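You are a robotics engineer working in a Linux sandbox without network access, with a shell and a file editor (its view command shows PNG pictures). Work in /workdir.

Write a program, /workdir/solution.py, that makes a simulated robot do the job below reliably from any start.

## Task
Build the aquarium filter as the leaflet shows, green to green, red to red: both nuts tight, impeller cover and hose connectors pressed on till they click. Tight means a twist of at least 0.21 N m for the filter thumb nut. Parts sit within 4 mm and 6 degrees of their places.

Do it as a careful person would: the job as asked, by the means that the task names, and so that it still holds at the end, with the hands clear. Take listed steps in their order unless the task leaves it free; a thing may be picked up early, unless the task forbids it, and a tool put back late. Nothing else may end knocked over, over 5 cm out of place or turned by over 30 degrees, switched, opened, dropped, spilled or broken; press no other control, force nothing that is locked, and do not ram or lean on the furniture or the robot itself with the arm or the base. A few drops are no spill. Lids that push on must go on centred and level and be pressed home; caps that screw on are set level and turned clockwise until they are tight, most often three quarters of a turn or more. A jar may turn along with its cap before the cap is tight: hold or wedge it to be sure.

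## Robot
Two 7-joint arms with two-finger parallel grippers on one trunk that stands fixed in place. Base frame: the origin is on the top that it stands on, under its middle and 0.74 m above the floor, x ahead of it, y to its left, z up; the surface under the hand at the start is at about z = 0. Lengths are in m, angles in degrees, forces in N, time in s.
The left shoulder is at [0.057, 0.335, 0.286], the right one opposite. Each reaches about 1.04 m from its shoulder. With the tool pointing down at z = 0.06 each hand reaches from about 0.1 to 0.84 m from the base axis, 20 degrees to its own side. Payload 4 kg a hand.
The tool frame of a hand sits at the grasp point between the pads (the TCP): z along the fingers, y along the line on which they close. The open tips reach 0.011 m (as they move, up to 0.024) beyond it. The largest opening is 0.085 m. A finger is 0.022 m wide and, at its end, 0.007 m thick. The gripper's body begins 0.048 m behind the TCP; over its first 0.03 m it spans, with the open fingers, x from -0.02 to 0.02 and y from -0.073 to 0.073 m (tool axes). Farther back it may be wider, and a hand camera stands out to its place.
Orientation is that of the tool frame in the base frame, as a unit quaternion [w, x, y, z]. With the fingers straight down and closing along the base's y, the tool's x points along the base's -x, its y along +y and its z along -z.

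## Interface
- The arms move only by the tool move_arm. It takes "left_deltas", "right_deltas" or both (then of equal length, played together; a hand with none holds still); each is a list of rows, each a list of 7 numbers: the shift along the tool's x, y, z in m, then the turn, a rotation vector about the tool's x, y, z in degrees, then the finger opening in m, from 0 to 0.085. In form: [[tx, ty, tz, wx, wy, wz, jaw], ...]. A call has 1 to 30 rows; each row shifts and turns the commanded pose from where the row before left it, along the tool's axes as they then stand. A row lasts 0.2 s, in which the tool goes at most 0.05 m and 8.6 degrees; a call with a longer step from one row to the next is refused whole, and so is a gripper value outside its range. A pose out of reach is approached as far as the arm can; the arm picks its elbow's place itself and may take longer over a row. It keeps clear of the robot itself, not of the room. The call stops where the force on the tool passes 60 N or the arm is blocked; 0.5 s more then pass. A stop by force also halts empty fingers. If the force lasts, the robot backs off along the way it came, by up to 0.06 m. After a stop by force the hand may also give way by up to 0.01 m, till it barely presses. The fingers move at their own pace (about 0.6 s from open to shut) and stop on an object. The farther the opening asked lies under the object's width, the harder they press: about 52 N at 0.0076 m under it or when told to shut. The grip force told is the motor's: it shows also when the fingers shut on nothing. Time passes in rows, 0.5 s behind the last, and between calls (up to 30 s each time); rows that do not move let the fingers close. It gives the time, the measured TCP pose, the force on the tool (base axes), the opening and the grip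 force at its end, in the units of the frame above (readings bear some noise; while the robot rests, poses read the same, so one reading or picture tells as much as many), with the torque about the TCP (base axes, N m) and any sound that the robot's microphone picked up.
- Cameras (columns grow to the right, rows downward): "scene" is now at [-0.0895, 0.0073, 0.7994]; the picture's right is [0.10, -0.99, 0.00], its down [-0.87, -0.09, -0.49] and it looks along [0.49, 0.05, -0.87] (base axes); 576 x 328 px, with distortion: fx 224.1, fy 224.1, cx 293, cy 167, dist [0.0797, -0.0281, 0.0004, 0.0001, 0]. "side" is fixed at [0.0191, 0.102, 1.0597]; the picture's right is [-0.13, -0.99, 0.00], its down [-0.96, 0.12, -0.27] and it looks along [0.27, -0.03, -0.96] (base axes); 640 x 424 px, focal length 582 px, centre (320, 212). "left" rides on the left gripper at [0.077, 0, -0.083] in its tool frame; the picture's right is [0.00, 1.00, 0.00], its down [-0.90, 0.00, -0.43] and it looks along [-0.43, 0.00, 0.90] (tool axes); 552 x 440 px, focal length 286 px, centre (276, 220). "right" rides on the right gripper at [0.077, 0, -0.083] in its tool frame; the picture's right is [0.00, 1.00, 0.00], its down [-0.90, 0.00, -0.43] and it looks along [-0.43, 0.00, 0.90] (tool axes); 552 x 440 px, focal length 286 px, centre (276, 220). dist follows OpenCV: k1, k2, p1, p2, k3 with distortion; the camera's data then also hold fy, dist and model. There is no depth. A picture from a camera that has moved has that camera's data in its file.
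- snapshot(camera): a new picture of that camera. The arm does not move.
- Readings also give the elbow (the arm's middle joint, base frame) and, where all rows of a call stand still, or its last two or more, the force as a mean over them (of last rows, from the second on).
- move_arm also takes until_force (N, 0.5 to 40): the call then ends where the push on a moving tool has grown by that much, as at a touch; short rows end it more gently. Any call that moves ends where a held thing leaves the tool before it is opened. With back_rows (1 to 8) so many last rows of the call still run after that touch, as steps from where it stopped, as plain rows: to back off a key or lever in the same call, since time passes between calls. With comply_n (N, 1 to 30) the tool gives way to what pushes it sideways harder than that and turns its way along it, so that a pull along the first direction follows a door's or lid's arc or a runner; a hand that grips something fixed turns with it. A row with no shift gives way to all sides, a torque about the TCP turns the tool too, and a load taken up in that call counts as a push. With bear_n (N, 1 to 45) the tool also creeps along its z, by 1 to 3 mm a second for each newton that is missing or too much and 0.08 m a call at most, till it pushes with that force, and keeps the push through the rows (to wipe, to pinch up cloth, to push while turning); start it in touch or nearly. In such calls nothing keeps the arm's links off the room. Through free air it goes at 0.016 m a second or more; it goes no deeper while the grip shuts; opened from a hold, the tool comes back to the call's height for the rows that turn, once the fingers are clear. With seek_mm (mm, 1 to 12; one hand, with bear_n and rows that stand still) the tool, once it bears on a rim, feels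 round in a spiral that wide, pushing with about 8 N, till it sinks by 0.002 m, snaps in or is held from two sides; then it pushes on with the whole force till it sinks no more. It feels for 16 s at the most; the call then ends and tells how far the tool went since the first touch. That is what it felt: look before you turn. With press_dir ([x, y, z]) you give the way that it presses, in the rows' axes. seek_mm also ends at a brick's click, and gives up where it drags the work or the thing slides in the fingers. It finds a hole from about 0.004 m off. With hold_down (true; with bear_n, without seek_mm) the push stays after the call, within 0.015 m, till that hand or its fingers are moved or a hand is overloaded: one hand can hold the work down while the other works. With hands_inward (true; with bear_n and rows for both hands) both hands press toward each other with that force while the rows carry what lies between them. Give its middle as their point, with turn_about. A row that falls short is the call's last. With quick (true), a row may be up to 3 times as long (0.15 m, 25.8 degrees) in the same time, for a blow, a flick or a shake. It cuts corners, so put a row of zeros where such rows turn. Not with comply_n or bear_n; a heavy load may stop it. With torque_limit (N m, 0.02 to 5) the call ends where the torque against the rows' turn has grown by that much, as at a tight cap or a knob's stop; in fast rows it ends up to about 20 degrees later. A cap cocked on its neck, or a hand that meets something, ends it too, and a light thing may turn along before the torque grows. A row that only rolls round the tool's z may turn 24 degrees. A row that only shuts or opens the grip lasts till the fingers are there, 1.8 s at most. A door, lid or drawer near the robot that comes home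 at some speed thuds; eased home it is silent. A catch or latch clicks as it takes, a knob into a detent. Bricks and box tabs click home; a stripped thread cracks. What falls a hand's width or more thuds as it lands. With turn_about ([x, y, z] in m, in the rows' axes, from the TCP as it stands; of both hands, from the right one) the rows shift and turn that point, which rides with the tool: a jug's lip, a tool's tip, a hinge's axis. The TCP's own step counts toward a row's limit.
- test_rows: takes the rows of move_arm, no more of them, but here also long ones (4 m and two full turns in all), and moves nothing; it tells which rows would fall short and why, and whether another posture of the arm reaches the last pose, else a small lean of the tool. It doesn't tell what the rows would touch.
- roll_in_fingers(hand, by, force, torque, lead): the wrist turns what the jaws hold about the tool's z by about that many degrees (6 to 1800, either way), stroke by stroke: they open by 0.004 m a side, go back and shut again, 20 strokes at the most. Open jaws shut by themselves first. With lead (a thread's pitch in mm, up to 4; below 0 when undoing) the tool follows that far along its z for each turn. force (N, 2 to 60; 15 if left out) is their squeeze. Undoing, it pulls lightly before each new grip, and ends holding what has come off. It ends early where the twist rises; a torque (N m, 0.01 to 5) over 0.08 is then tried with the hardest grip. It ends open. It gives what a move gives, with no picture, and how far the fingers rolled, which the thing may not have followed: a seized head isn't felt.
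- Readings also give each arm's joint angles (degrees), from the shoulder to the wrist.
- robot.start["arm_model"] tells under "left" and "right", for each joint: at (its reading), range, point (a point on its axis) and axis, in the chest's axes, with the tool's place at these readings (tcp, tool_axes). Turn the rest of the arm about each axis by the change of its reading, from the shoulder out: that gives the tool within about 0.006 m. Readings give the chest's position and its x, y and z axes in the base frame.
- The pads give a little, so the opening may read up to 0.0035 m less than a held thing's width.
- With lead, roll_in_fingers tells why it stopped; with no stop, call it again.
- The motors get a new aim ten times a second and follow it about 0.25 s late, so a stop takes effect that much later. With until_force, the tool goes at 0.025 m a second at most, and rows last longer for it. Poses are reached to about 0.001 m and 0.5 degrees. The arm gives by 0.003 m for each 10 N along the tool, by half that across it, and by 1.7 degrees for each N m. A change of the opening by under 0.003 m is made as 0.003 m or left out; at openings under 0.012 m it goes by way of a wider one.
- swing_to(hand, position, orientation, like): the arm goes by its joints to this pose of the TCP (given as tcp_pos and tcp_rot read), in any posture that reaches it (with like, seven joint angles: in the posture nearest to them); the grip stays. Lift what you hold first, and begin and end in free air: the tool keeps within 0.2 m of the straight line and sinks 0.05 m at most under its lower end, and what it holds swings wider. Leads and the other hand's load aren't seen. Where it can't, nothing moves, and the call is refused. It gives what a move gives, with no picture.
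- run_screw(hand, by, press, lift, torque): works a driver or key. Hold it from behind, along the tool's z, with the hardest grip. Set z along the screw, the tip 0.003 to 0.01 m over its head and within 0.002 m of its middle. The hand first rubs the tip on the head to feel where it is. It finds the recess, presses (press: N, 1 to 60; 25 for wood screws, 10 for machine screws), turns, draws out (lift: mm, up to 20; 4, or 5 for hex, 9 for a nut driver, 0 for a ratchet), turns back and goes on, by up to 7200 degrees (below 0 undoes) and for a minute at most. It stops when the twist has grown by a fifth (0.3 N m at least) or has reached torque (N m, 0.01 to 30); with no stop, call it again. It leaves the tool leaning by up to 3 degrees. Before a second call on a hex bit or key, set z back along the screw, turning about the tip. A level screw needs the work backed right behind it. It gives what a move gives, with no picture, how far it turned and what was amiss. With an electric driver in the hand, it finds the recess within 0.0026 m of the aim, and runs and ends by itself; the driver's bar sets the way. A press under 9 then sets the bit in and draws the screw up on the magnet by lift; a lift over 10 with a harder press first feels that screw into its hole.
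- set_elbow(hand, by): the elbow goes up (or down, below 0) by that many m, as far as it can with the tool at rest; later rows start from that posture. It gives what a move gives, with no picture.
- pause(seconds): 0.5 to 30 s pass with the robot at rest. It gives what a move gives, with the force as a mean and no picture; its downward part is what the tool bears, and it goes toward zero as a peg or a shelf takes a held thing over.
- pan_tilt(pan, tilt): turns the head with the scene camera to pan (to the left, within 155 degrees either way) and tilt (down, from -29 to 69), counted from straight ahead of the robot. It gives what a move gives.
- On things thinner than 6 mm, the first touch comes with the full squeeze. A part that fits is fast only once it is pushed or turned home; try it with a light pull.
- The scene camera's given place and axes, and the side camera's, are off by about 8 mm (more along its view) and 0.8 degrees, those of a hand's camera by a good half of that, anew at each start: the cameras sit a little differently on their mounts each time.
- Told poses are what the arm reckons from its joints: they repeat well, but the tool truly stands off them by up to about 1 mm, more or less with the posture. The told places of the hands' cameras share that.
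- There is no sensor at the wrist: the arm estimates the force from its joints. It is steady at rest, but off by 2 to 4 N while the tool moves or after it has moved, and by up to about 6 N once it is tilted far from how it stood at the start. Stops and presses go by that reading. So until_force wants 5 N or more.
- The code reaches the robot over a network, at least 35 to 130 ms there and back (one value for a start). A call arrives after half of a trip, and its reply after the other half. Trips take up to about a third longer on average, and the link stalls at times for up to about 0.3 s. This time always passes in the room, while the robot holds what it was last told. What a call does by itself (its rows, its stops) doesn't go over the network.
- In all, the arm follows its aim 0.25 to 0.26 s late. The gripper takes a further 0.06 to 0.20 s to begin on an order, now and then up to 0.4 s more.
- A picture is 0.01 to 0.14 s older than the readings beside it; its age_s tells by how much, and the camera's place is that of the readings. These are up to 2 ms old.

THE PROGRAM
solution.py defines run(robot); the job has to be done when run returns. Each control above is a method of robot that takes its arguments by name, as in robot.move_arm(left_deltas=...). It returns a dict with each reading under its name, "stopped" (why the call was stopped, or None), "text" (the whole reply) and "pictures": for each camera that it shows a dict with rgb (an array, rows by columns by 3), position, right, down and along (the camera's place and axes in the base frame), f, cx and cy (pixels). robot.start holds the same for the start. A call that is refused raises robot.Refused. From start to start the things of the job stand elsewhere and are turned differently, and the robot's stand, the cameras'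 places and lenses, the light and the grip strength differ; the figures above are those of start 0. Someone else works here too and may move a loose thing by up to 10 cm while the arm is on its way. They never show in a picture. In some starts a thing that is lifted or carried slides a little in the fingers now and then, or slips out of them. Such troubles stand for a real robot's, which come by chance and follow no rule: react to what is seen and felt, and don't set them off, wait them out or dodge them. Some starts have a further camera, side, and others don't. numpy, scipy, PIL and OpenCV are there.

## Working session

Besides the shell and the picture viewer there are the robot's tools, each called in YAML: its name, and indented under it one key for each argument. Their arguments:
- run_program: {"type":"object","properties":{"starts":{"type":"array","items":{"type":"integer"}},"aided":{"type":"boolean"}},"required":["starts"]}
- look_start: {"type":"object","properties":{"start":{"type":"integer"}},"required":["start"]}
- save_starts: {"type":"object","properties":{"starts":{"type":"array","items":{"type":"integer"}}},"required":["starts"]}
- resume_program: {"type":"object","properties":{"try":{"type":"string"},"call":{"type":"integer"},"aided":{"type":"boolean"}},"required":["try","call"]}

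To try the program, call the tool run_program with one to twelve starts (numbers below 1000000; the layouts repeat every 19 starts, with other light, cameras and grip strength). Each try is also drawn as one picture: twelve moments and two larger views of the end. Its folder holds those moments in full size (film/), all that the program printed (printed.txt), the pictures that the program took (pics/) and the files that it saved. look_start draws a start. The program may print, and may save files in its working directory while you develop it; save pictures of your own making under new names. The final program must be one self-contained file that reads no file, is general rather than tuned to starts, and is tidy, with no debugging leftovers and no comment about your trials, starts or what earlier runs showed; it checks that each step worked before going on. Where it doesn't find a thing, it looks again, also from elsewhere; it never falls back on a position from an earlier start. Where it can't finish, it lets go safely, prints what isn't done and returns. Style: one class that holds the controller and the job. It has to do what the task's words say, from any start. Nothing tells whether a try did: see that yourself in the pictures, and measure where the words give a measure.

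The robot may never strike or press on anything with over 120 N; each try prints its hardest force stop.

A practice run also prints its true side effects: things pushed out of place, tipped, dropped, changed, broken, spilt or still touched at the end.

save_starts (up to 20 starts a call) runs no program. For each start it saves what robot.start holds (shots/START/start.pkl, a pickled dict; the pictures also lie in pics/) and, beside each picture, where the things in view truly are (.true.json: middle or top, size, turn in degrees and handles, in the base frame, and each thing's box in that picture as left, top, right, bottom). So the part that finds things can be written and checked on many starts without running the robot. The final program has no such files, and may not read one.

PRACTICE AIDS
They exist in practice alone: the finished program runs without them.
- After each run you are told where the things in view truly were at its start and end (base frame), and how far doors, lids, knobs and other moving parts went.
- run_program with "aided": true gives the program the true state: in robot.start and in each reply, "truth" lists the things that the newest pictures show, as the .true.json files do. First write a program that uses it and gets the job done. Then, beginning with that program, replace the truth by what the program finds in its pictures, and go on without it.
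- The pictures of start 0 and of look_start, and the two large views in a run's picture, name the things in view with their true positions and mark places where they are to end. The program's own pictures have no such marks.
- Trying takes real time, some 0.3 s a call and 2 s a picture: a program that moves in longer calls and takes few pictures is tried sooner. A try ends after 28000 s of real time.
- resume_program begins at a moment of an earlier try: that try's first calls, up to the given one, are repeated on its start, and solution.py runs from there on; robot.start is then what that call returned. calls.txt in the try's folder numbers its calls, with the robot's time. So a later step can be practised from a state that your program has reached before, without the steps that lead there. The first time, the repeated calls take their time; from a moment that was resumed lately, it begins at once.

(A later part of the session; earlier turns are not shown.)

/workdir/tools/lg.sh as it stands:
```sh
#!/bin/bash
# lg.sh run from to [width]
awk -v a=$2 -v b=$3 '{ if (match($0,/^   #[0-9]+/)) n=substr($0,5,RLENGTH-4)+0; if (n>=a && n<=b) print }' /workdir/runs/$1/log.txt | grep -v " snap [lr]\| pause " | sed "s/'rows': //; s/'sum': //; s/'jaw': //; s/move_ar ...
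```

```bash
cd /workdir && for f in runs/01[2-5]_start*/log.txt; do grep -H "left the tool" $f | grep -v "SETBACK\|END" | sed "s/runs.//; s/.log.txt//; s/'rows.*'jaw'//; s/ M \[[^]]*\]//; s/the commanded.*//; s/stopped.*//" | cut -c1-170; done; cat tools/truth.py | head -30
```

```text
012_start29:   #462 t876 move_arm l {: 23.0} -> [227.2, -217.5, 205.5] F [-2.6, 0.0, 1.0] gap 22.9 0N STOP stops so far: 1, the hardest at 62 N | 
012_start31:   #390 t874 move_arm l {: 23.0} -> [315.2, 59.2, 200.6] F [-0.2, 0.2, 1.0] gap 21.5 0N STOP 
012_start32:   #313 t484 move_arm l {: 58.7} -> [406.4, -5.6, 112.6] F [0.0, -1.6, -0.6] gap 60.5 7N STOP 
012_start32:   #350 t541 move_arm r {'until_force': 15, : 36.0} -> [429.1, -356.0, 91.0] F [-1.3, -0.1, -2.6] gap 36.0 0N STOP 
012_start32:   #483 t1113 swing_to l {'position': [0.279, -0.141, 0.2]} -> [284.7, -138.0, 206.5] F [-0.4, -1.2, 0.1] gap 20.8 0N STOP 
012_start33:   #242 t434 move_arm l {: 75.7} -> [397.2, 19.5, 112.7] F [0.7, 2.8, -1.5] gap 75.9 0N STOP 
012_start36:   #240 t440 move_arm l {: 58.7} -> [270.2, -99.1, 84.7] F [-1.5, -0.7, 1.3] gap 60.5 5N STOP 
012_start36:   #401 t854 move_arm r {: 23.0} -> [352.8, 45.4, 202.6] F [0.2, 0.5, 0.0] gap 22.1 0N STOP 
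012_start37:   #489 t954 swing_to r {'position': [0.294, -0.151, 0.2]} -> [296.3, -148.9, 204.4] F [0.3, -1.7, 0.0] gap 22.8 0N STOP heard: thud, thud, thud, thud | 
012_start45:   #70 t184 move_arm r {: 23.5} -> [285.5, 233.3, 89.3] F [-1.5, -1.8, -0.6] gap 22.7 0N STOP 
012_start60:   #365 t761 swing_to l {'position': [0.318, 0.01, 0.2]} -> [319.9, 8.5, 207.5] F [-0.8, 0.5, -0.4] gap 21.5 0N STOP 
012_start60:   #438 t1064 move_arm r {: 23.0} -> [153.1, 104.7, 203.0] F [-1.1, 1.3, 0.4] gap 21.5 0N STOP 
013_start32:   #20 t330 swing_to r {'position': [0.286, -0.32, 0.24]} -> [281.8, -492.3, 244.8] F [-1.2, 0.8, -1.7] gap 9.2 0N STOP heard: thud | 
015_start40:   #277 t533 move_arm l {: 28.8} -> [493.3, -122.5, 119.2] F [-0.2, 1.0, -0.1] gap 29.1 0N STOP 
015_start40:   #351 t694 move_arm r {: 58.7} -> [341.2, -261.9, 116.5] F [1.5, -1.4, -2.4] gap 58.8 0N STOP 
015_start42:   #273 t436 swing_to r {'position': [0.234, 0.08, 0.424]} -> [234.1, 79.9, 423.6] F [-0.8, 0.0, -2.2] gap 22.4 0N STOP heard: thud | 
015_start42:   #313 t517 swing_to r {'position': [0.098, 0.185, 0.313]} -> [97.3, 189.1, 413.4] F [-0.4, -0.4, -0.8] gap 22.7 0N STOP heard: thud | 
015_start44:   #273 t485 swing_to l {'position': [0.307, 0.061, 0.24]} -> [410.5, 174.0, 240.7] F [1.0, 2.1, 0.2] gap 58.8 0N STOP heard: thud | 
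015_start53:   #485 t1227 move_arm r {: 19.6} -> [405.7, -289.1, 239.6] F [-0.9, -1.8, 1.3] gap 19.4 0N STOP heard: thud | 
015_start55:   #377 t661 swing_to l {'position': [0.386, 0.022, 0.2]} -> [273.0, -129.8, 201.3] F [1.7, 1.7, 0.7] gap 22.7 0N STOP heard: thud | 
015_start55:   #485 t1195 swing_to l {'position': [0.329, -0.193, 0.28]} -> [316.6, -178.5, 258.3] F [0.9, 1.0, 1.4] gap 19.7 0N STOP heard: thud | 
015_start55:   #555 t1318 swing_to r {'position': [0.204, -0.17, 0.32]} -> [218.1, -172.5, 319.5] F [0.1, -0.4, 2.6] gap 19.7 0N STOP heard: thud | 
015_start57:   #305 t527 move_arm l {: 36.0} -> [440.7, -37.8, 193.0] F [0.9, -0.7, -0.7] gap 36.5 0N STOP 
015_start57:   #336 t600 move_arm r {'until_force': 7, : 36.0} -> [444.8, -34.7, 91.4] F [-0.1, 1.6, -1.4] gap 36.5 0N STOP 
015_start57:   #804 t1422 swing_to l {'position': [0.31, 0.181, 0.2]} -> [321.1, -44.2, 211.3] F [3.5, 2.1, -3.3] gap 23.2 0N STOP heard: thud | 
import json,glob
def truth(s):
    T={}
    for f in sorted(glob.glob(f'/workdir/shots/{s}/pics/*.true.json')):
        for t in json.load(open(f))['things']:
            T[(t['name'],tuple(t['centre']))]=t
    return sorted(T.values(),key=lambda t:t['name'])
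if __name__=='__main__':
    import collections
    by=collections.defaultdict(list)
    for s in range(19):
        for t in truth(s): by[t['name']].append((s,t))
    for n,l in by.items():
        print(n,l[0][1]['size'],[k for k in l[0][1] if k not in('name','centre','size','yaw','tilt','foot_top_z','box')])
        print('  ','; '.join(f"{s}:({t['centre'][0]:.3f},{t['centre'][1]:.3f},{t['centre'][2]:.3f}) {t['yaw']:.0f}/{t['tilt']}" for s,t in l))
        print('   sizes',set(tuple(t['size']) for s,t in l))
```

```bash
cd /workdir && for f in runs/01[2-5]_start*/log.txt; do awk -v f=${f:5:11} '/left the tool/ && /^   #/ {match($0,/-> \[[^]]*\]/); p=substr($0,RSTART,RLENGTH); n=$1; w=25} /TRUTH/ && w>0 {print f,n,p,$0; w=0} {if (w>0) w--}' $f; done | cut -c1-200; grep -h "^pick\|^set down" runs/015_start42/log.txt | head -20; tools/lg.sh 015_start42 225 275 170 | grep -v "^track\|^load"
```

```text
012_start29 #462 -> [227.2, -217.5, 205.5]    TRUTH #464 filter thumb nut now [0.222, -0.249, 0.115] 39.0 0 was [0.224, -0.218, 0.115]
012_start31 #390 -> [315.2, 59.2, 200.6]    TRUTH #392 filter thumb nut now [0.342, 0.07, 0.114] 107.0 0 was [0.315, 0.061, 0.114]
012_start32 #483 -> [284.7, -138.0, 206.5]    TRUTH #485 filter thumb nut now [0.272, -0.099, 0.119] 149.0 1 was [0.281, -0.14, 0.114]
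012_start36 #401 -> [352.8, 45.4, 202.6]    TRUTH #403 filter thumb nut now [0.379, 0.041, 0.114] 92.0 0 was [0.352, 0.043, 0.114]
012_start37 #489 -> [296.3, -148.9, 204.4]    TRUTH #490 green hose connector now [0.611, -1.561, -0.716] -61.0 0 was [0.328, -1.153, -0.627]
012_start60 #365 -> [319.9, 8.5, 207.5]    TRUTH #367 filter thumb nut now [0.344, -0.007, 0.114] -16.0 0 was [0.319, 0.012, 0.114]
012_start60 #438 -> [153.1, 104.7, 203.0]    TRUTH #440 filter thumb nut now [0.121, 0.117, 0.114] 22.0 0 was [0.152, 0.102, 0.115]
015_start40 #277 -> [493.3, -122.5, 119.2]    TRUTH #279 blue filter foam now [0.509, -0.12, 0.045] 103.0 0 was [0.505, -0.119, 0.045]
015_start42 #273 -> [234.1, 79.9, 423.6]    TRUTH #275 filter impeller now [-0.026, 0.282, 0.012] 70.0 76 was [0.099, 0.129, 0.012]
015_start42 #313 -> [97.3, 189.1, 413.4]    TRUTH #315 filter impeller now [0.199, 0.089, 0.012] 1.0 76 was [-0.026, 0.282, 0.012]
015_start44 #273 -> [410.5, 174.0, 240.7]    TRUTH #275 black filter foam now [0.353, 0.211, 0.02] -72.0 90 was [0.464, 0.392, 0.045]
015_start53 #485 -> [405.7, -289.1, 239.6]    TRUTH #487 red hose connector now [0.719, -1.095, -0.729] 42.0 101 was [0.405, -0.292, 0.011]
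015_start55 #377 -> [273.0, -129.8, 201.3]    TRUTH #379 filter thumb nut now [0.264, -0.135, 0.009] -134.0 0 was [0.159, -0.201, 0.009]
015_start55 #485 -> [316.6, -178.5, 258.3]    TRUTH #487 red hose connector now [0.208, -0.112, 0.011] 141.0 101 was [0.304, -0.198, 0.011]
015_start55 #555 -> [218.1, -172.5, 319.5]    TRUTH #557 red hose connector now [0.253, -0.322, 0.011] 155.0 101 was [0.216, -0.171, 0.011]
015_start57 #305 -> [440.7, -37.8, 193.0]    TRUTH #307 filter lid now [0.445, -0.035, 0.028] 103.0 0 was [0.44, -0.038, 0.028]
015_start57 #804 -> [321.1, -44.2, 211.3]    TRUTH #806 filter thumb nut now [0.255, -0.138, 0.009] 169.0 0 was [0.219, -0.2, 0.009]
pick impeller right lean 90 fits False cost 13.3 cpu 37
set down [102.5 109.3 7.5 yaw -74.8 tilt 75.4]
pick impeller right lean 75 fits False cost 1.3 cpu 43
set down [89.6 111.9 7.3 yaw -120.0 tilt 76.0]
pick impeller right lean 55 fits False cost 3.7 cpu 46
set down [100.0 130.0 0.0 yaw 150.0 tilt 0.0]
pick impeller right lean 55 fits False cost 5.0 cpu 56
set down [100.0 130.0 0.0 yaw 150.0 tilt 0.0]
pick impeller right lean 55 fits False cost 4.8 cpu 65
set down [100.0 130.0 0.0 yaw -30.0 tilt 0.0]
 #225 swing_to right {[0.089, 0.136, 0.28]} REFUSED it found no way there; nothing moved
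 #226 swing_to right {[0.134, 0.128, 0.256]} REFUSED it found no way there; nothing moved
 #227 t384 swing_to r {[0.144, 0.128, 0.263]} -> [143.5, 127.8, 262.8] F [-0.9, 0.1, -2.9] gap 28.9 28N 
 #228 swing_to right {[0.134, 0.128, 0.256]} REFUSED it found no way there; nothing moved
 #229 swing_to right {[0.089, 0.136, 0.28]} REFUSED it found no way there; nothing moved
 #230 t389 swing_to r {[0.151, -0.02, 0.614]} -> [151.0, -20.1, 613.8] F [0.8, -0.8, -0.4] gap 28.9 28N 
 #231 swing_to right {[0.089, 0.136, 0.28]} REFUSED it found no way there; nothing moved
 #232 swing_to right {[0.016, 0.035, 0.564]} REFUSED it found no way there; nothing moved
 #233 swing_to right {[0.089, 0.136, 0.28]} REFUSED it found no way there; nothing moved
 #234 t392 swing_to r {[0.214, 0.094, 0.396]} -> [213.8, 93.9, 396.3] F [-1.5, -0.4, -1.8] gap 28.9 29N 
 #235 swing_to right {[0.089, 0.136, 0.28]} REFUSED it found no way there; nothing moved
 #236 t394 swing_to r {[0.167, 0.124, 0.3]} -> [166.5, 123.9, 300.6] F [-1.7, -0.2, -0.8] gap 28.9 28N 
 #237 swing_to right {[0.089, 0.136, 0.28]} REFUSED it found no way there; nothing moved
 #238 swing_to right {[0.089, 0.136, 0.28]} REFUSED it found no way there; nothing moved
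 #239 t399 swing_to r {[0.152, -0.022, 0.618]} -> [151.4, -22.0, 617.2] F [-0.8, 0.8, -0.9] gap 28.9 28N 
 #240 swing_to right {[0.089, 0.136, 0.28]} REFUSED it found no way there; nothing moved
 #241 swing_to right {[0.022, 0.039, 0.561]} REFUSED it found no way there; nothing moved
 #242 swing_to right {[0.089, 0.136, 0.28]} REFUSED it found no way there; nothing moved
 #243 t403 swing_to r {[0.212, 0.09, 0.412]} -> [211.5, 90.0, 411.4] F [-0.8, 0.9, -1.8] gap 28.9 28N 
 #244 swing_to right {[0.089, 0.136, 0.28]} REFUSED it found no way there; nothing moved
 #245 t405 swing_to r {[0.164, 0.124, 0.313]} -> [163.5, 123.8, 313.1] F [-0.7, 0.5, -2.2] gap 28.9 28N 
 #246 swing_to right {[0.089, 0.136, 0.28]} REFUSED it found no way there; nothing moved
 #247 swing_to right {[0.089, 0.136, 0.28]} REFUSED it found no way there; nothing moved
 #248 t410 swing_to r {[0.142, -0.018, 0.615]} -> [142.3, -17.7, 615.5] F [-1.1, -2.0, -1.0] gap 28.9 27N 
 #249 swing_to right {[0.089, 0.136, 0.28]} REFUSED it found no way there; nothing moved
 #250 swing_to right {[0.025, 0.048, 0.55]} REFUSED it found no way there; nothing moved
 #251 swing_to right {[0.089, 0.136, 0.28]} REFUSED it found no way there; nothing moved
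 #252 t413 swing_to r {[0.207, 0.087, 0.426]} -> [206.6, 87.8, 425.8] F [-1.7, 0.8, -0.3] gap 28.9 29N 
 #253 swing_to right {[0.089, 0.136, 0.28]} REFUSED it found no way there; nothing moved
 #254 t415 swing_to r {[0.16, 0.124, 0.324]} -> [160.0, 123.9, 324.3] F [-0.7, -0.4, -2.4] gap 28.9 28N 
 #255 swing_to right {[0.089, 0.136, 0.28]} REFUSED it found no way there; nothing moved
 #256 swing_to right {[0.089, 0.136, 0.28]} REFUSED it found no way there; nothing moved
 #257 t420 swing_to r {[0.132, -0.015, 0.615]} -> [131.9, -15.3, 615.2] F [-0.7, -1.0, -1.3] gap 28.9 28N 
 #258 swing_to right {[0.089, 0.136, 0.28]} REFUSED it found no way there; nothing moved
 #259 swing_to right {[0.026, 0.055, 0.539]} REFUSED it found no way there; nothing moved
 #260 swing_to right {[0.089, 0.136, 0.32]} REFUSED it found no way there; nothing moved
 #261 swing_to right {[0.024, 0.038, 0.561]} REFUSED it found no way there; nothing moved
 #262 swing_to right {[0.066, -0.009, 0.616]} REFUSED it found no way there; nothing moved
 #263 swing_to right {[0.089, 0.136, 0.32]} REFUSED it found no way there; nothing moved
 #264 t425 swing_to r {[0.229, 0.084, 0.405]} -> [229.0, 84.7, 404.4] F [-1.1, 0.3, -2.4] gap 28.9 28N 
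 #265 swing_to right {[0.089, 0.136, 0.32]} REFUSED it found no way there; nothing moved
 #266 t427 swing_to r {[0.183, 0.118, 0.316]} -> [183.0, 118.4, 315.7] F [-0.9, -0.3, -1.4] gap 28.4 28N 
 #267 swing_to right {[0.089, 0.136, 0.32]} REFUSED it found no way there; nothing moved
 #268 swing_to right {[0.089, 0.136, 0.32]} REFUSED it found no way there; nothing moved
 #269 t432 swing_to r {[0.172, -0.039, 0.627]} -> [172.9, -39.3, 627.2] F [-0.2, 0.0, -1.4] gap 28.4 28N 
 #270 swing_to right {[0.089, 0.136, 0.32]} REFUSED it found no way there; nothing moved
 #271 swing_to right {[0.034, 0.023, 0.586]} REFUSED it found no way there; nothing moved
 #272 swing_to right {[0.089, 0.136, 0.32]} REFUSED it found no way there; nothing moved
 #273 t436 swing_to r {[0.234, 0.08, 0.424]} -> [234.1, 79.9, 423.6] F [-0.8, 0.0, -2.2] gap 22.4 0N STOP heard: thud | stopped (right hand): the held thing left the tool
SETBACK #273 stopped (right hand): the held thing left the tool; the commanded pose is now the measured one
 TRUTH #275 filter impeller now [-0.026, 0.282, 0.012] 70.0 76 was [0.099, 0.129, 0.012]
 #275 t439 r {1, [0.0, 0.0, 0.0], 85.0} -> [234.1, 79.9, 423.6] F [-0.9, 0.1, -2.2] gap 84.8 0N 
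```

```bash
cd /workdir && tools/lg.sh 015_start79 286 345 200 | grep -v REFUSED | head -50; python3 tools/show.py 015_start79 2 1.2 305 322
```

```text
 #286 t480 r {2, [10.7, 0.1, -42.1], 61.0} -> [150.6, 96.3, 200.9] F [-1.4, 0.2, 0.7] gap 61.2 0N 
 #287 t488 swing_to r {[0.45, -0.076, 0.2]} -> [449.4, -75.7, 199.3] F [0.1, -0.3, 0.8] gap 61.2 0N 
 #288 t489 r {2, [-17.5, -0.0, 65.3, 0.0, 0.0, -0.0], 61.0} -> [449.7, -75.8, 132.3] F [-0.4, -1.7, 1.5] gap 61.2 0N 
track lid score 0.73 fill 0.98 n 445 (-1.18 0.07 0.19 | 0.00 0.03 -0.21) [453.4 -74.2 0.2 yaw -83.9 tilt 0.0] ERR 0.4 -0.2 -0.1 tilt 0/0
 #291 t491 r {2, [-11.5, -1.2, 43.3, -0.0, 0.0, 0.2], 61.0} -> [449.6, -74.5, 87.7] F [-1.6, -0.3, 0.5] gap 61.2 0N 
track lid score 0.67 fill 0.94 n 437 (-0.05 0.01 0.07 | -0.00 0.04 -0.05) [453.4 -74.1 0.3 yaw -83.9 tilt 0.1] ERR 0.4 -0.1 0.0 tilt 0/0
 #294 t494 r {1, [-0.8, -0.0, 2.8, 0.0, -0.0, 0.1], 61.0} -> [449.4, -74.7, 84.5] F [-1.3, 0.2, 1.4] gap 61.2 0N 
 #295 t495 r {'until_force': 8, 6, [-5.7, 0.0, 21.2], 61.0} -> [449.6, -74.3, 62.5] F [-1.2, -0.6, 1.0] gap 61.2 0N 
 #296 t497 r {1, [0.0, 0.0, 0.0], 36.0} -> [449.3, -74.8, 62.5] F [-0.2, 0.0, 0.9] gap 44.1 44N 
 #297 t498 r {3, [7.8, -0.0, -29.0], 36.0} -> [449.5, -75.1, 93.8] F [-0.5, -0.1, -0.8] gap 44.1 44N 
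load lid score 0.70 fill 0.94 n 411 tries 1 change (0.36 0.11 -0.40 | 0.36 -0.03 0.11) ERR -0.0 -0.5 -0.1 tilt 0/0
 #300 t501 r {4, [27.8, -0.1, -103.7], 36.0} -> [450.0, -74.8, 200.4] F [-1.5, 0.0, -1.3] gap 44.1 44N 
 #301 t502 r {2, [10.4, -0.0, -38.6], 36.0} -> [450.2, -74.4, 240.9] F [-0.8, -0.1, -0.4] gap 44.1 44N 
 #302 t504 swing_to r {[0.218, 0.058, 0.24]} -> [218.0, 57.5, 240.3] F [-0.3, 0.7, 0.2] gap 44.1 44N 
 #303 t505 r {1, [-5.8, -0.3, 22.4, 0.0, 0.0, -0.0], 36.0} -> [218.1, 57.0, 216.6] F [-0.9, -0.1, -0.6] gap 44.1 44N 
load lid score 0.70 fill 0.98 n 416 tries 1 change (-0.11 0.02 0.03 | -0.02 0.13 0.01) ERR 0.1 0.4 -0.1 tilt 0/0
track case score 0.00 fill 0.75 n 0 (0.00 0.00 0.00 | 0.00 0.00 0.00) [220.3 60.7 -0.0 yaw -26.7 tilt 0.1] ERR -0.7 -0.1 -0.0 tilt 0/0
SETBACK #305 the case is not where it was
 #307 t515 swing_to r {[0.18, 0.061, 0.32]} -> [179.8, 60.8, 319.7] F [-1.4, 0.0, -1.2] gap 44.1 44N 
 #310 t525 swing_to r {[0.26, 0.061, 0.32]} -> [260.1, 60.7, 319.7] F [-1.6, 0.4, -1.9] gap 44.1 44N 
 #313 t531 swing_to r {[0.22, 0.021, 0.32]} -> [220.2, 21.0, 319.8] F [-1.2, 0.5, -0.7] gap 44.1 44N 
 #316 t542 swing_to r {[0.22, 0.101, 0.32]} -> [220.3, 100.8, 320.0] F [-0.8, 0.1, -0.7] gap 44.1 44N 
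stock 0s case [220.6 61.4 -0.0 yaw -26.2 tilt 0.1];
 #319 t546 swing_to r {[0.219, 0.058, 0.24]} -> [218.7, 58.4, 239.7] F [-1.5, -0.3, -0.3] gap 44.1 44N 
 #320 t547 r {1, [-5.7, -0.3, 22.4, 0.0, 0.0, -0.0], 36.0} -> [218.7, 58.3, 216.6] F [-2.1, -1.3, -1.4] gap 44.1 44N 
load lid score 0.71 fill 0.98 n 414 tries 1 change (-0.03 -0.05 0.02 | -0.03 -0.03 -0.01) ERR 0.2 -0.6 0.5 tilt 0/0
track case score 0.00 fill 0.75 n 0 (0.00 0.00 0.00 | 0.00 0.00 0.00) [220.6 61.4 -0.0 yaw -26.2 tilt 0.1] ERR -0.4 0.5 -0.0 tilt 0/0
SETBACK #322 the case is not where it was
 #324 t556 swing_to r {[0.181, 0.061, 0.32]} -> [180.6, 61.4, 319.9] F [-0.1, -0.3, -0.6] gap 44.1 44N 
 #327 t567 swing_to r {[0.261, 0.061, 0.32]} -> [260.1, 61.2, 320.0] F [-1.5, 0.3, -0.7] gap 44.1 44N 
 #330 t573 swing_to r {[0.221, 0.021, 0.32]} -> [220.7, 21.3, 319.9] F [-0.5, 0.3, -0.3] gap 44.1 44N 
 #333 t583 swing_to r {[0.221, 0.101, 0.32]} -> [220.7, 101.6, 320.1] F [-1.0, -0.6, -0.3] gap 44.1 44N 
stock 0s case [220.6 61.5 -0.0 yaw -26.1 tilt 0.1];
 #336 t588 swing_to r {[0.219, 0.058, 0.24]} -> [218.5, 58.8, 240.7] F [-1.0, -1.1, -0.9] gap 44.1 44N 
 #337 t589 r {1, [-5.8, -0.4, 22.3, 0.0, 0.0, -0.0], 36.0} -> [218.4, 57.9, 216.6] F [-1.6, -0.3, 0.2] gap 44.1 44N 
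load lid score 0.71 fill 0.98 n 413 tries 1 change (0.02 -0.02 0.02 | -0.02 0.01 0.02) ERR 0.1 0.5 -0.4 tilt 0/0
track case score 0.00 fill 0.75 n 0 (0.00 0.00 0.00 | 0.00 0.00 0.00) [220.6 61.5 -0.0 yaw -26.1 tilt 0.1] ERR -0.5 0.6 -0.0 tilt 0/0
SETBACK #339 the case is not where it was
 #341 t598 swing_to r {[0.181, 0.061, 0.32]} -> [180.1, 61.5, 320.3] F [-1.5, -0.1, -0.9] gap 44.1 44N 
 #344 t609 swing_to r {[0.261, 0.061, 0.32]} -> [261.3, 61.2, 319.7] F [-1.1, -0.2, -1.4] gap 44.1 44N 
```

View /workdir/view/a.png

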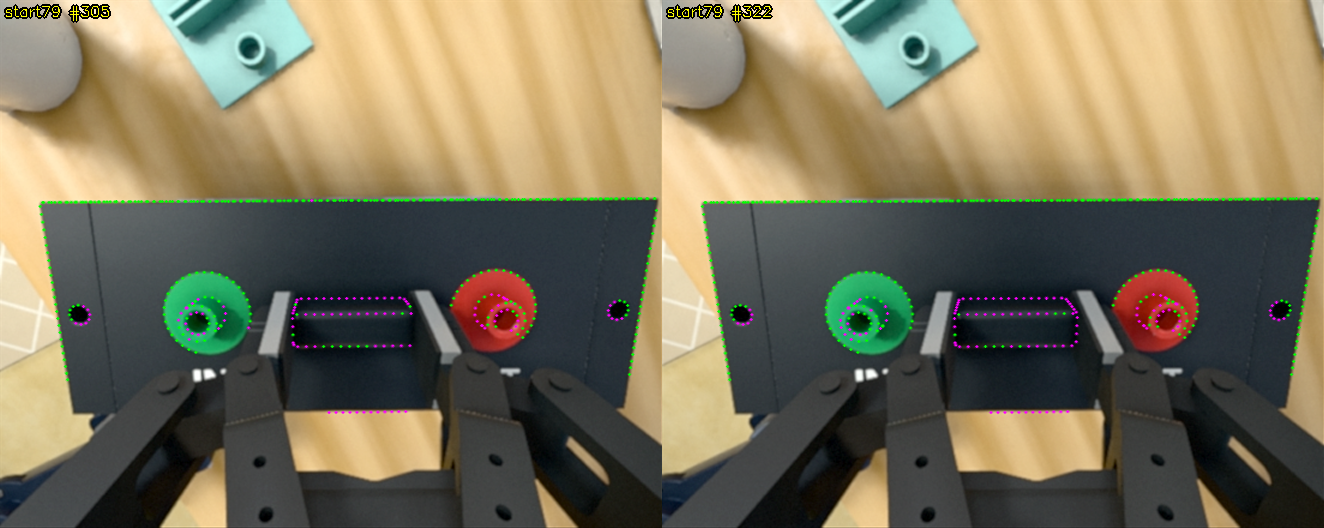

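```bash
cd /workdir && tools/lg.sh 015_start43 252 266 200; echo; tools/lg.sh 015_start57 876 898 200; echo;  tools/lg.sh 015_start57 655 690 170 | grep -v "REFUSED"; grep -c . runs/015_start57/log.txt; grep "^stock" runs/015_start57/log.txt | head -1;  grep "^stock" runs/015_start43/log.txt | head -1
```

```text
 #252 t467 l {1, [-8.2, -0.0, -28.8], 85.0} -> [189.1, -8.5, 153.3] F [-1.5, 1.2, 0.2] gap 85.1 0N 
track case score 0.71 fill 0.97 n 427 (0.01 0.04 0.40 | 0.00 0.01 -0.09) [192.0 -30.4 -0.1 yaw -82.2 tilt 0.0] ERR 0.0 -0.4 -0.1 tilt 0/0
confirm blue foam off [ 1.6 -0.2 0.4] leeway 0.0035 tilt 0.4 ERR -0.4 -0.8 0.1 tilt 0/0
===== black foam #254
pick black foam right lean 0 fits True cost 1.9 cpu 56
 #255 t471 l {2, [-13.0, -0.1, -45.5], 85.0} -> [189.2, -8.4, 200.6] F [-1.3, 0.7, -0.4] gap 85.1 0N 
 #256 t478 swing_to l {[0.25, 0.7, 0.42]} -> [250.3, 699.9, 420.0] F [-0.8, 0.7, 0.5] gap 85.1 0N 
 #257 t480 r {1, [0.0, 0.0, -20.0, -0.0, -0.0, 0.0], 85.0} -> [249.7, -700.3, 439.8] F [-1.1, 1.2, 0.0] gap 85.1 0N 
SETBACK #257 the right hand finds no way
 #259 t484 r {1, [0.0, 0.0, 0.0], 85.0} -> [249.6, -700.2, 440.1] F [-0.5, 1.0, 0.3] gap 85.1 0N 
pick black foam right lean 0 fits True cost 2.4 cpu 60
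SETBACK #259 the right hand finds no way
 #261 t490 r {1, [0.0, 0.0, 0.0], 85.0} -> [249.6, -700.1, 440.2] F [-0.4, 1.0, 0.3] gap 85.1 0N 
pick black foam right lean 15 fits True cost 2.6 cpu 63
 #262 t498 swing_to r {[0.397, 0.2, 0.36]} -> [396.8, 199.9, 359.7] F [1.5, -0.5, -1.0] gap 85.1 0N 
 #263 t500 r {6, [52.8, 0.0, 197.3, -0.0, 0.0, 0.0], 85.0} -> [397.6, 199.5, 155.3] F [0.4, -0.3, 0.4] gap 85.1 0N 
track black foam score 0.82 fill 0.99 n 136 (0.87 0.19 0.13 | 0.01 0.01 0.70) [396.3 201.7 -0.2 yaw 110.0 tilt 0.0] ERR -0.7 0.7 -0.4 tilt 0/0
 #266 t503 r {2, [10.7, 0.2, 43.6, -0.2, 0.0, -0.7], 85.0} -> [396.7, 200.3, 111.2] F [1.7, -0.1, -0.3] gap 85.1 0N 

 #876 swing_to right {[0.233, -0.297, 0.28]} REFUSED it found no way there; nothing moved
 #877 swing_to right {[0.233, -0.297, 0.28]} REFUSED it found no way there; nothing moved
 #878 swing_to right {[0.233, -0.297, 0.28]} REFUSED it found no way there; nothing moved
 #879 swing_to right {[0.233, -0.297, 0.28]} REFUSED it found no way there; nothing moved
 #880 t1718 r {2, [-26.1, 0.0, -30.3], 19.6} -> [213.1, -327.0, 320.2] F [-0.2, -1.5, -2.9] gap 24.0 20N 
 #881 swing_to right {[0.233, -0.297, 0.32]} REFUSED it found no way there; nothing moved
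 #882 swing_to right {[0.233, -0.297, 0.32]} REFUSED it found no way there; nothing moved
 #883 t1728 swing_to r {[0.233, -0.297, 0.32]} -> [232.8, -296.9, 319.5] F [-0.2, -1.2, -3.5] gap 24.0 20N 
 #884 t1731 r {8, [-224.1, 1.5, 133.6, -0.0, 0.0, -0.0], 19.6} -> [231.8, -296.9, 58.6] F [0.7, -0.2, -1.3] gap 24.0 20N 
load red connector score 0.46 fill 0.75 n 140 tries 2 change (-0.06 0.02 0.11 | -0.06 0.13 -0.26) ERR 1.5 -1.1 2.9 tilt 0/1
 #887 t1734 r {4, [-30.0, 0.2, 17.8, 0.1, -0.1, 0.3], 19.6} -> [232.6, -296.7, 23.9] F [0.2, 0.6, -1.2] gap 24.0 20N 
 #888 t1736 r {'until_force': 6, 9, [-7.7, 0.1, 4.6], 19.6} -> [232.5, -296.7, 22.0] F [0.9, 0.2, -1.1] gap 24.0 20N STOP row 5 (right hand): force 
 TRUTH #889 red hose connector now [0.218, -0.289, 0.024] -31.0 0 was [0.211, -0.326, 0.011]
 #889 t1738 r {1, [0.0, 0.0, 0.0], 31.0} -> [232.5, -296.8, 22.0] F [0.6, 0.3, -1.6] gap 31.7 0N 
 #890 t1739 r {3, [25.7, -0.3, -15.4], 31.0} -> [232.2, -296.6, 52.5] F [1.8, 0.6, -3.0] gap 31.7 0N 
 #891 t1741 r {1, [25.7, -0.3, -15.4], 85.0} -> [232.2, -296.8, 82.4] F [1.1, 0.8, -2.4] gap 84.8 0N 
pick red connector left lean 0 fits True cost 2.3 cpu 149
 #892 t1742 r {4, [101.2, -1.2, -60.7], 85.0} -> [232.2, -297.1, 200.2] F [0.8, 0.4, -3.6] gap 84.8 0N 
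 #893 t1751 swing_to r {[0.25, -0.7, 0.42]} -> [249.9, -700.6, 420.0] F [1.2, 1.2, -2.3] gap 84.8 0N 
 #894 t1753 l {1, [-0.0, 0.0, -20.0, -0.0, -0.0, -0.0], 33.0} -> [249.8, 699.7, 440.0] F [-0.6, 0.3, -2.9] gap 33.6 0N 
SETBACK #894 the left hand finds no way
 #896 t1757 l {1, [0.0, 0.0, 0.0], 85.0} -> [249.8, 699.7, 439.9] F [-0.6, 0.2, -2.8] gap 85.1 0N 
pick red connector left lean 0 fits True cost 2.8 cpu 150
SETBACK #896 the left hand finds no way
 #898 t1761 l {1, [0.0, 0.0, 0.0], 85.0} -> [249.8, 699.7, 439.9] F [-0.6, 0.3, -2.8] gap 85.1 0N 
pick red connector left lean 0 fits True cost 3.8 cpu 151
SETBACK #898 the left hand finds no way

 #655 t1009 swing_to l {[0.216, -0.132, 0.367]} -> [216.3, -132.0, 366.8] F [1.7, 2.8, -0.9] gap 45.1 0N 
 #658 t1014 swing_to l {[0.232, -0.022, 0.585]} -> [232.2, -21.3, 584.9] F [1.7, 1.8, -3.7] gap 45.1 0N 
 #662 t1018 swing_to l {[0.248, -0.11, 0.419]} -> [248.1, -110.1, 418.1] F [-0.5, 3.1, -1.3] gap 45.1 0N 
 #664 t1020 swing_to l {[0.199, -0.137, 0.39]} -> [199.2, -136.4, 389.5] F [2.6, 2.4, -1.3] gap 45.1 0N 
 #667 t1025 swing_to l {[0.225, -0.029, 0.582]} -> [225.0, -29.2, 581.8] F [2.0, 2.5, -2.4] gap 45.1 0N 
 #671 t1029 swing_to l {[0.234, -0.111, 0.435]} -> [234.0, -111.0, 435.2] F [1.2, 1.4, -0.6] gap 45.1 0N 
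 #673 t1032 swing_to l {[0.188, -0.136, 0.405]} -> [188.5, -136.2, 405.0] F [3.0, 3.5, -1.1] gap 45.1 0N 
 #676 t1037 swing_to l {[0.21, -0.031, 0.587]} -> [208.8, -31.1, 586.8] F [1.7, 2.0, -1.9] gap 45.1 0N 
 #680 t1041 swing_to l {[0.22, -0.108, 0.456]} -> [219.8, -108.4, 455.7] F [0.0, 4.1, -0.9] gap 45.1 0N 
 #682 t1043 swing_to l {[0.178, -0.134, 0.421]} -> [178.1, -134.0, 420.3] F [2.3, 3.6, 0.9] gap 45.1 0N 
SETBACK #683 the left hand finds no way
 #685 t1046 l {1, [0.0, 0.0, 0.0], 85.0} -> [178.3, -133.9, 420.3] F [2.3, 3.6, 1.0] gap 85.1 0N 
pick nut left lean 55 fits False cost 3.5 cpu 134
 #686 t1054 swing_to l {[0.114, -0.14, 0.2]} -> [114.6, -140.1, 199.7] F [0.6, 2.7, -0.6] gap 85.1 0N 
 #687 t1056 l {3, [59.1, -0.0, 84.4, 0.0, -0.0, -0.0], 45.0} -> [113.3, -139.7, 96.7] F [1.6, 4.1, -0.2] gap 45.1 0N 
track nut score 0.67 fill 0.99 n 77 (-0.05 -0.20 0.20 | 1.98 -1.04 -0.00) [138.3 -140.2 13.7 yaw -179.0 tilt 91.0] ERR 3.8 0.5 0.6 tilt 91/90 BAD
 #690 t1059 l {2, [26.6, -1.0, 36.9, -1.1, -1.0, -1.6], 45.0} -> [113.8, -141.1, 51.7] F [1.2, 4.0, -0.4] gap 45.1 0N 
1152
stock 29s case [309.9 72.3 0.0 yaw -89.1 tilt 0.0]; lid [441.0 -36.4 0.0 yaw 100.1 tilt 0.0]; carbon cartridge [456.1 375.3 0.0 yaw 159.2 tilt 0.0]; blue foam [441.9 170.6 -0.3 yaw 28.0 tilt 0.0]; black foam [450.3 266.3 -0.3 yaw 119.5 tilt 0.0]; stand [272.1 311.5 0.0 yaw -101.8 tilt 0.0]; grid [282.6 359.4 5.0 yaw -102.3 tilt 1.7]; grid [273.3 316.4 5.0 yaw -101.9 tilt 1.0]; cover [248.3 -110.9 0.0 yaw 90.0 tilt 0.0]; nut [263.1 -268.6 17.0 yaw -180.0 tilt 179.3]; nut [228.3 -201.9 17.0 yaw -180.0 tilt 179.6]; impeller [166.8 186.5 0.0 yaw 175.4 tilt 0.0]; red connector [189.8 -316.5 15.8 yaw 159.1 tilt 103.0]; green connector [390.2 -195.4 15.8 yaw 22.5 tilt 102.4];
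stock 28s case [191.6 -30.5 0.0 yaw -82.2 tilt 0.0]; lid [351.7 -132.4 0.0 yaw -88.4 tilt 0.0]; carbon cartridge [320.4 32.7 0.0 yaw -97.0 tilt 0.0]; blue foam [297.7 339.2 -0.3 yaw 121.4 tilt 0.0]; black foam [396.8 200.9 -0.3 yaw -70.7 tilt 0.0]; stand [204.2 185.8 0.0 yaw -106.2 tilt 0.0]; grid [202.8 188.6 5.0 yaw -105.8 tilt 2.0]; grid [216.3 233.4 5.0 yaw -106.8 tilt 0.3]; cover [72.1 -121.6 0.0 yaw -90.0 tilt 0.0]; nut [174.9 -226.0 0.0 yaw 0.0 tilt 0.0]; nut [284.6 -304.1 0.0 yaw -0.0 tilt 0.0]; impeller [20.2 160.4 0.0 yaw -157.8 tilt 0.0]; red connector [245.4 -323.1 15.8 yaw -11.1 tilt 100.7]; green connector [40.6 -230.1 15.8 yaw 167.5 tilt 100.6];
```

```bash
cd /workdir && cat tools/plan1.py; cat dev/exp3.py dev/model.py; python3 tools/truth.py | grep -A1 -i "nut\|impeller \|cover\|connector" | cut -c1-1500
```

```text
# offline: survey from a recorded dataset, then plan every step
from lib import *
_src=open('/workdir/dev/base.py').read(); exec(_src[_src.index('def fmt('):_src.index('class Spy')])
import time
def stocked(s):
    if s>28:
        import show
        run='012_start%d'%s; b=FilterBuilder(Record(start=show.load(run)['start'])); V=[v for v in show.views(run)[:18] if v.tool[2,3]>0.41]
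    else:
      d=pickle.load(open(glob.glob(f'/workdir/runs/010_start{s}/survey.pkl')[-1],'rb')); b=FilterBuilder(Record(start=d['start'])); V=[]
      for e in d['views']:
        v=Record(**e); v.image=cv2.imdecode(v.image,1).astype(np.float32)
        v.body=np.concatenate([b.frame_balls()]+[beads(forward(b.chains[h],v.joints[h])[1][1:6],0.05) for h in HANDS]); V.append(v)
    b.tour=lambda hand,goals:[v for v in V if v.hand==hand]; b.survey(); return b
def cached(s,fresh=False):
    f=f'/tmp/stock{s}.pkl'
    if fresh or not os.path.exists(f):
        b=stocked(s); pickle.dump((b.robot.start,[(p.frame,p.lost) for p in b.parts],b.clutter,b.spots),open(f,'wb'))
    st,P,c,sp=pickle.load(open(f,'rb')); b=FilterBuilder(Record(start=st)); b.clutter,b.spots=c,sp
    for p,(f,l) in zip(b.parts,P): p.frame,p.lost=f,l
    return b
def plan(b,s):
    out=['cramp %.1f'%b.cramp(b.filter.frame)]
    for name,x,z in LEAFLET:
        t=time.process_time(); part=[p for p in b.parts if p.name==name][0]; seat=pose(x*MM,0,z*MM); txt=name[:5]
        if part.lost: out.append(txt+' LOST'); continue
        for _ in range(3):
            way=b.direct_way(part,part.frame,seat)
            if way: txt+=' %s%d %.1f+%.1f'%(way.hand[0],way.grip.lean,way.cost,b.seating(way,seat)[0]); b.hand=way.hand; break
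            ways=b.picks(part,part.frame,part.sort.grips)
            if not ways: txt+=' ***NOPICK'; break
            try: way,f=b.stopover(ways,seat)
            except RuntimeError: txt+=' ***NOSPOT'; break
            txt+=' (%s%d %.1f t%.0f)'%(way.hand[0],way.grip.lean,way.cost,angle(f[:3,2],Z)); part.frame=f
        b.parts=[p for p in b.parts if p is not part]; b.filter.sort=with_part(b.filter.sort,part.sort,seat); dt=time.process_time()-t
        out.append(txt+(' %.0fs'%dt if dt>3 else ''))
    print(s,'|'.join(out),flush=True)
if __name__=='__main__':
    for s in map(int,sys.argv[1:]): plan(cached(s,'FRESH' in os.environ),s)
def run(robot):
    robot.start.setdefault('arm_model', ARM_MODEL)
    d = FilterBuilder(Spy(robot)); d.hand = 'right'; chain = d.chains['right']; here = d.tool(); q0 = d.joints('right')
    d.jaw['right'] = d.felt('finger_gap') - 0.004
    if here[1, 3] < -0.3: goal = at_height(nudge([0.286, -0.3202, 0.157, -2.7184, -1.5653, 0.0004]), 0.24)
    else: goal = at_height(pose(0.43, 0.04) @ inverse(nudge([0.0555, 0.0, 0.0703, 1.76, -1.76, -0.729])), 0.28)
    print('q0', q0, fmt(goal))
    (J,), (room,) = postures(chain, [goal]); cost = d.stances('right', [goal], 0)[1][0]
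    for k in [k for k in np.argsort(cost) if room[k] > 0][:14]:
        path = forward(chain, np.linspace(q0, J[k], 24))[0][:, :3, 3]; line = np.linspace(path[0], path[-1], 30)
        try: d.swing(goal, J[k]); res = 'ok %s' % d.joints('right').round(); d.swing(here, q0)
        except robot.Refused as e: res = 'REFUSED'
        print(k, J[k].round(), 'cost %.1f dev %.2f sink %.3f' % (cost[k], cdist(path, line).min(1).max(), line[:, 2].min() - path[:, 2].min()), res)
    x, y, z, w = Rotation.from_matrix(goal[:3, :3]).as_quat().tolist()
    try: print('free', robot.swing_to(hand='right', position=goal[:3, 3].tolist(), orientation=[w, x, y, z])['right_joint angles'])
    except robot.Refused as e: print('free', e)
ARM_MODEL = {'left': {'at': [43.18, 36.5, -4.49, 43.54, 2.68, 100.03, 133.74], 'range': [[-175.0, 175.0], [-126.0, 126.0], [-175.0, 175.0], [2.0, 145.0], [-175.0, 175.0], [-117.0, 117.0], [-175.0, 175.0]], 'point': [[0.06, 0.33, -0.1283], [0.0637, 0.3339, 0.0], [0.1593, 0.2529, 0.1691], [0.2459, 0.1629, 0.3386], [0.383, 0.0102, 0.3752], [0.4549, -0.0654, 0.3936], [0.4548, -0.0656, 0.2261]], 'axis': [[0.0, 0.0, -1.0], [0.6843, 0.7292, 0.0], [0.4338, -0.407, 0.8038], [0.7281, 0.6839, -0.0466], [0.6801, -0.7121, 0.1742], [0.7232, 0.6906, -0.0005], [-0.0003, -0.0003, -1.0]], 'slides': [False, False, False, False, False, False, False], 'tcp': [0.4547, -0.0656, 0.0841], 'tool_axes': [[-1.0, 0.0011, 0.0003], [0.0011, 1.0, -0.0003], [-0.0003, -0.0003, -1.0]]}, 'right': {'at': [-33.22, 22.7, 10.73, 85.13, -4.32, 72.55, -135.59], 'range': [[-175.0, 175.0], [-126.0, 126.0], [-175.0, 175.0], [2.0, 145.0], [-175.0, 175.0], [-117.0, 117.0], [-175.0, 175.0]], 'point': [[0.06, -0.33, -0.1283], [0.0571, -0.3345, 0.0], [0.1215, -0.3843, 0.1941], [0.1938, -0.4242, 0.3877], [0.3401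, -0.5587, 0.3249], [0.4124, -0.6293, 0.2931], [0.4126, -0.6292, 0.1257]], 'axis': [[0.0, 0.0, 1.0], [0.5478, 0.8366, 0.0], [-0.3229, 0.2114, -0.9225], [0.6819, 0.7279, -0.0718], [-0.6814, 0.6679, 0.2994], [0.7, 0.7141, 0.0001], [-0.0004, 0.0002, 1.0]], 'slides': [False, False, False, False, False, False, False], 'tcp': [0.4127, -0.6293, -0.0164], 'tool_axes': [[-1.0, 0.0002, -0.0004], [0.0002, 1.0, -0.0002], [0.0004, -0.0002, -1.0]]}}
filter impeller [0.029, 0.029, 0.043] []
   0:(0.166,0.185,0.022) 176/0; 1:(0.207,-0.013,0.022) 136/0; 2:(0.227,-0.084,0.022) 83/0; 3:(0.485,0.313,0.022) 89/0; 4:(0.298,0.055,0.012) 10/76; 5:(0.021,0.163,0.022) -97/0; 6:(0.155,0.107,0.022) 110/0; 7:(0.286,0.234,0.022) -158/0; 8:(0.402,0.121,0.022) 111/0; 9:(0.254,0.103,0.022) 56/0; 10:(0.454,0.067,0.022) 98/0; 11:(0.076,-0.027,0.022) -5/0; 12:(0.497,0.188,0.022) 75/0; 13:(0.467,-0.103,0.022) -131/0; 14:(0.143,-0.049,0.022) 108/0; 15:(0.192,0.270,0.022) -84/0; 16:(0.373,-0.013,0.022) 45/0; 17:(0.361,0.139,0.022) -48/0; 18:(0.390,0.129,0.022) 165/0
--
filter thumb nut [0.028, 0.027, 0.017] []
   0:(0.228,-0.203,0.009) 85/0; 0:(0.262,-0.269,0.009) -164/0; 1:(0.115,-0.019,0.009) 50/0; 1:(0.387,-0.227,0.009) 167/0; 2:(0.307,-0.602,0.009) 50/0; 2:(0.247,-0.677,0.009) -49/0; 3:(0.267,-0.111,0.009) 93/0; 3:(0.318,-0.092,0.009) -2/0; 4:(0.337,-0.395,0.009) -172/0; 4:(0.220,-0.336,0.009) -156/0; 5:(0.175,-0.225,0.009) 77/0; 5:(0.286,-0.303,0.009) -136/0; 6:(0.329,0.142,0.009) 4/0; 6:(0.308,-0.199,0.009) 27/0; 7:(0.179,-0.131,0.009) -26/0; 7:(0.409,-0.323,0.009) -124/0; 8:(0.210,-0.330,0.009) -49/0; 8:(0.264,-0.363,0.009) -25/0; 9:(0.161,-0.129,0.009) 171/0; 9:(0.344,-0.298,0.009) 164/0; 10:(0.154,-0.251,0.009) -132/0; 10:(0.076,-0.194,0.009) 113/0; 11:(0.108,-0.184,0.009) 89/0; 11:(0.204,-0.251,0.009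) -95/0; 12:(0.324,-0.258,0.009) -107/0; 12:(0.332,-0.367,0.009) 17/0; 13:(0.160,-0.577,0.009) 98/0; 13:(0.346,-0.661,0.009) 82/0; 14:(0.290,-0.244,0.009) -95/0; 14:(0.423,-0.352,0.009) 76/0; 15:(0.382,-0.351,0.009) 123/0; 15:(0.273,-0.251,0.009) 164/0; 16:(0.397,-0.232,0.009) -128/0; 16:(0.205,-0.272,0.009) 145/0; 17:(0.270,-0.275,0.009) 14/0; 17:(0.266,-0.352,0.009) -159/0; 18:(0.321,-0.279,0.009) -3/0; 18:(0.181,-0.205,0.009) -133/0
--
green hose connector [0.024, 0.024, 0.048] []
   0:(0.367,-0.205,0.011) -158/101; 1:(0.053,-0.151,0.011) -51/101; 2:(0.186,-0.413,0.011) 161/101; 3:(0.157,-0.223,0.011) 59/101; 4:(0.422,-0.411,0.012) -35/91; 5:(0.064,-0.232,0.011) -13/101; 6:(0.319,-0.266,0.011) -160/101; 7:(0.230,-0.268,0.011) -34/101; 8:(0.166,-0.449,0.011) -124/101; 9:(0.268,-0.325,0.011) -79/101; 10:(0.313,-0.350,0.011) 148/101; 11:(0.139,-0.398,0.011) -29/101; 12:(0.244,-0.300,0.011) 51/101; 13:(0.177,-0.321,0.011) -31/101; 14:(0.263,-0.315,0.011) -7/101; 15:(0.104,-0.228,0.011) 36/101; 16:(0.466,-0.064,0.011) -31/101; 17:(0.177,-0.043,0.011) -41/101; 18:(0.273,-0.210,0.011) -97/101
--
impeller cover [0.044, 0.044, 0.033] []
   0:(0.247,-0.112,0.017) -145/0; 1:(0.322,-0.132,0.017) 176/0; 2:(0.176,-0.503,0.017) 56/0; 3:(0.190,-0.099,0.017) 43/0; 4:(0.117,-0.234,0.017) 139/0; 5:(0.073,-0.120,0.017) 111/0; 6:(0.060,-0.078,0.017) -101/0; 7:(0.094,-0.070,0.017) 65/0; 8:(0.140,-0.344,0.017) 90/0; 9:(0.113,0.016,0.017) 139/0; 10:(0.369,0.045,0.017) 28/0; 11:(0.233,-0.347,0.017) 178/0; 12:(0.245,-0.169,0.017) 76/0; 14:(0.160,-0.277,0.017) 173/0; 15:(0.118,0.133,0.017) 0/0; 16:(0.270,-0.307,0.017) -119/0; 17:(0.167,-0.251,0.017) -15/0; 18:(0.256,-0.304,0.017) -62/0
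--
red hose connector [0.024, 0.024, 0.048] []
   0:(0.211,-0.325,0.011) -21/101; 1:(0.112,-0.081,0.011) -179/101; 2:(0.433,-0.691,0.011) -32/101; 3:(0.355,-0.318,0.011) -43/101; 4:(0.275,-0.464,0.011) -24/101; 5:(0.223,-0.317,0.011) 170/101; 6:(0.367,-0.332,0.011) 140/101; 7:(0.159,-0.298,0.011) -64/101; 8:(0.292,-0.422,0.011) -4/101; 9:(0.270,-0.425,0.011) 97/101; 10:(0.264,-0.294,0.011) -2/101; 11:(0.022,-0.208,0.011) -93/101; 12:(0.147,-0.127,0.011) -153/101; 13:(0.150,-0.252,0.011) 120/101; 14:(0.193,0.027,0.011) 76/101; 15:(0.444,-0.236,0.011) 54/101; 16:(0.463,-0.267,0.011) -131/101; 17:(0.304,-0.198,0.011) 175/101; 18:(0.232,-0.417,0.011) -99/101
```

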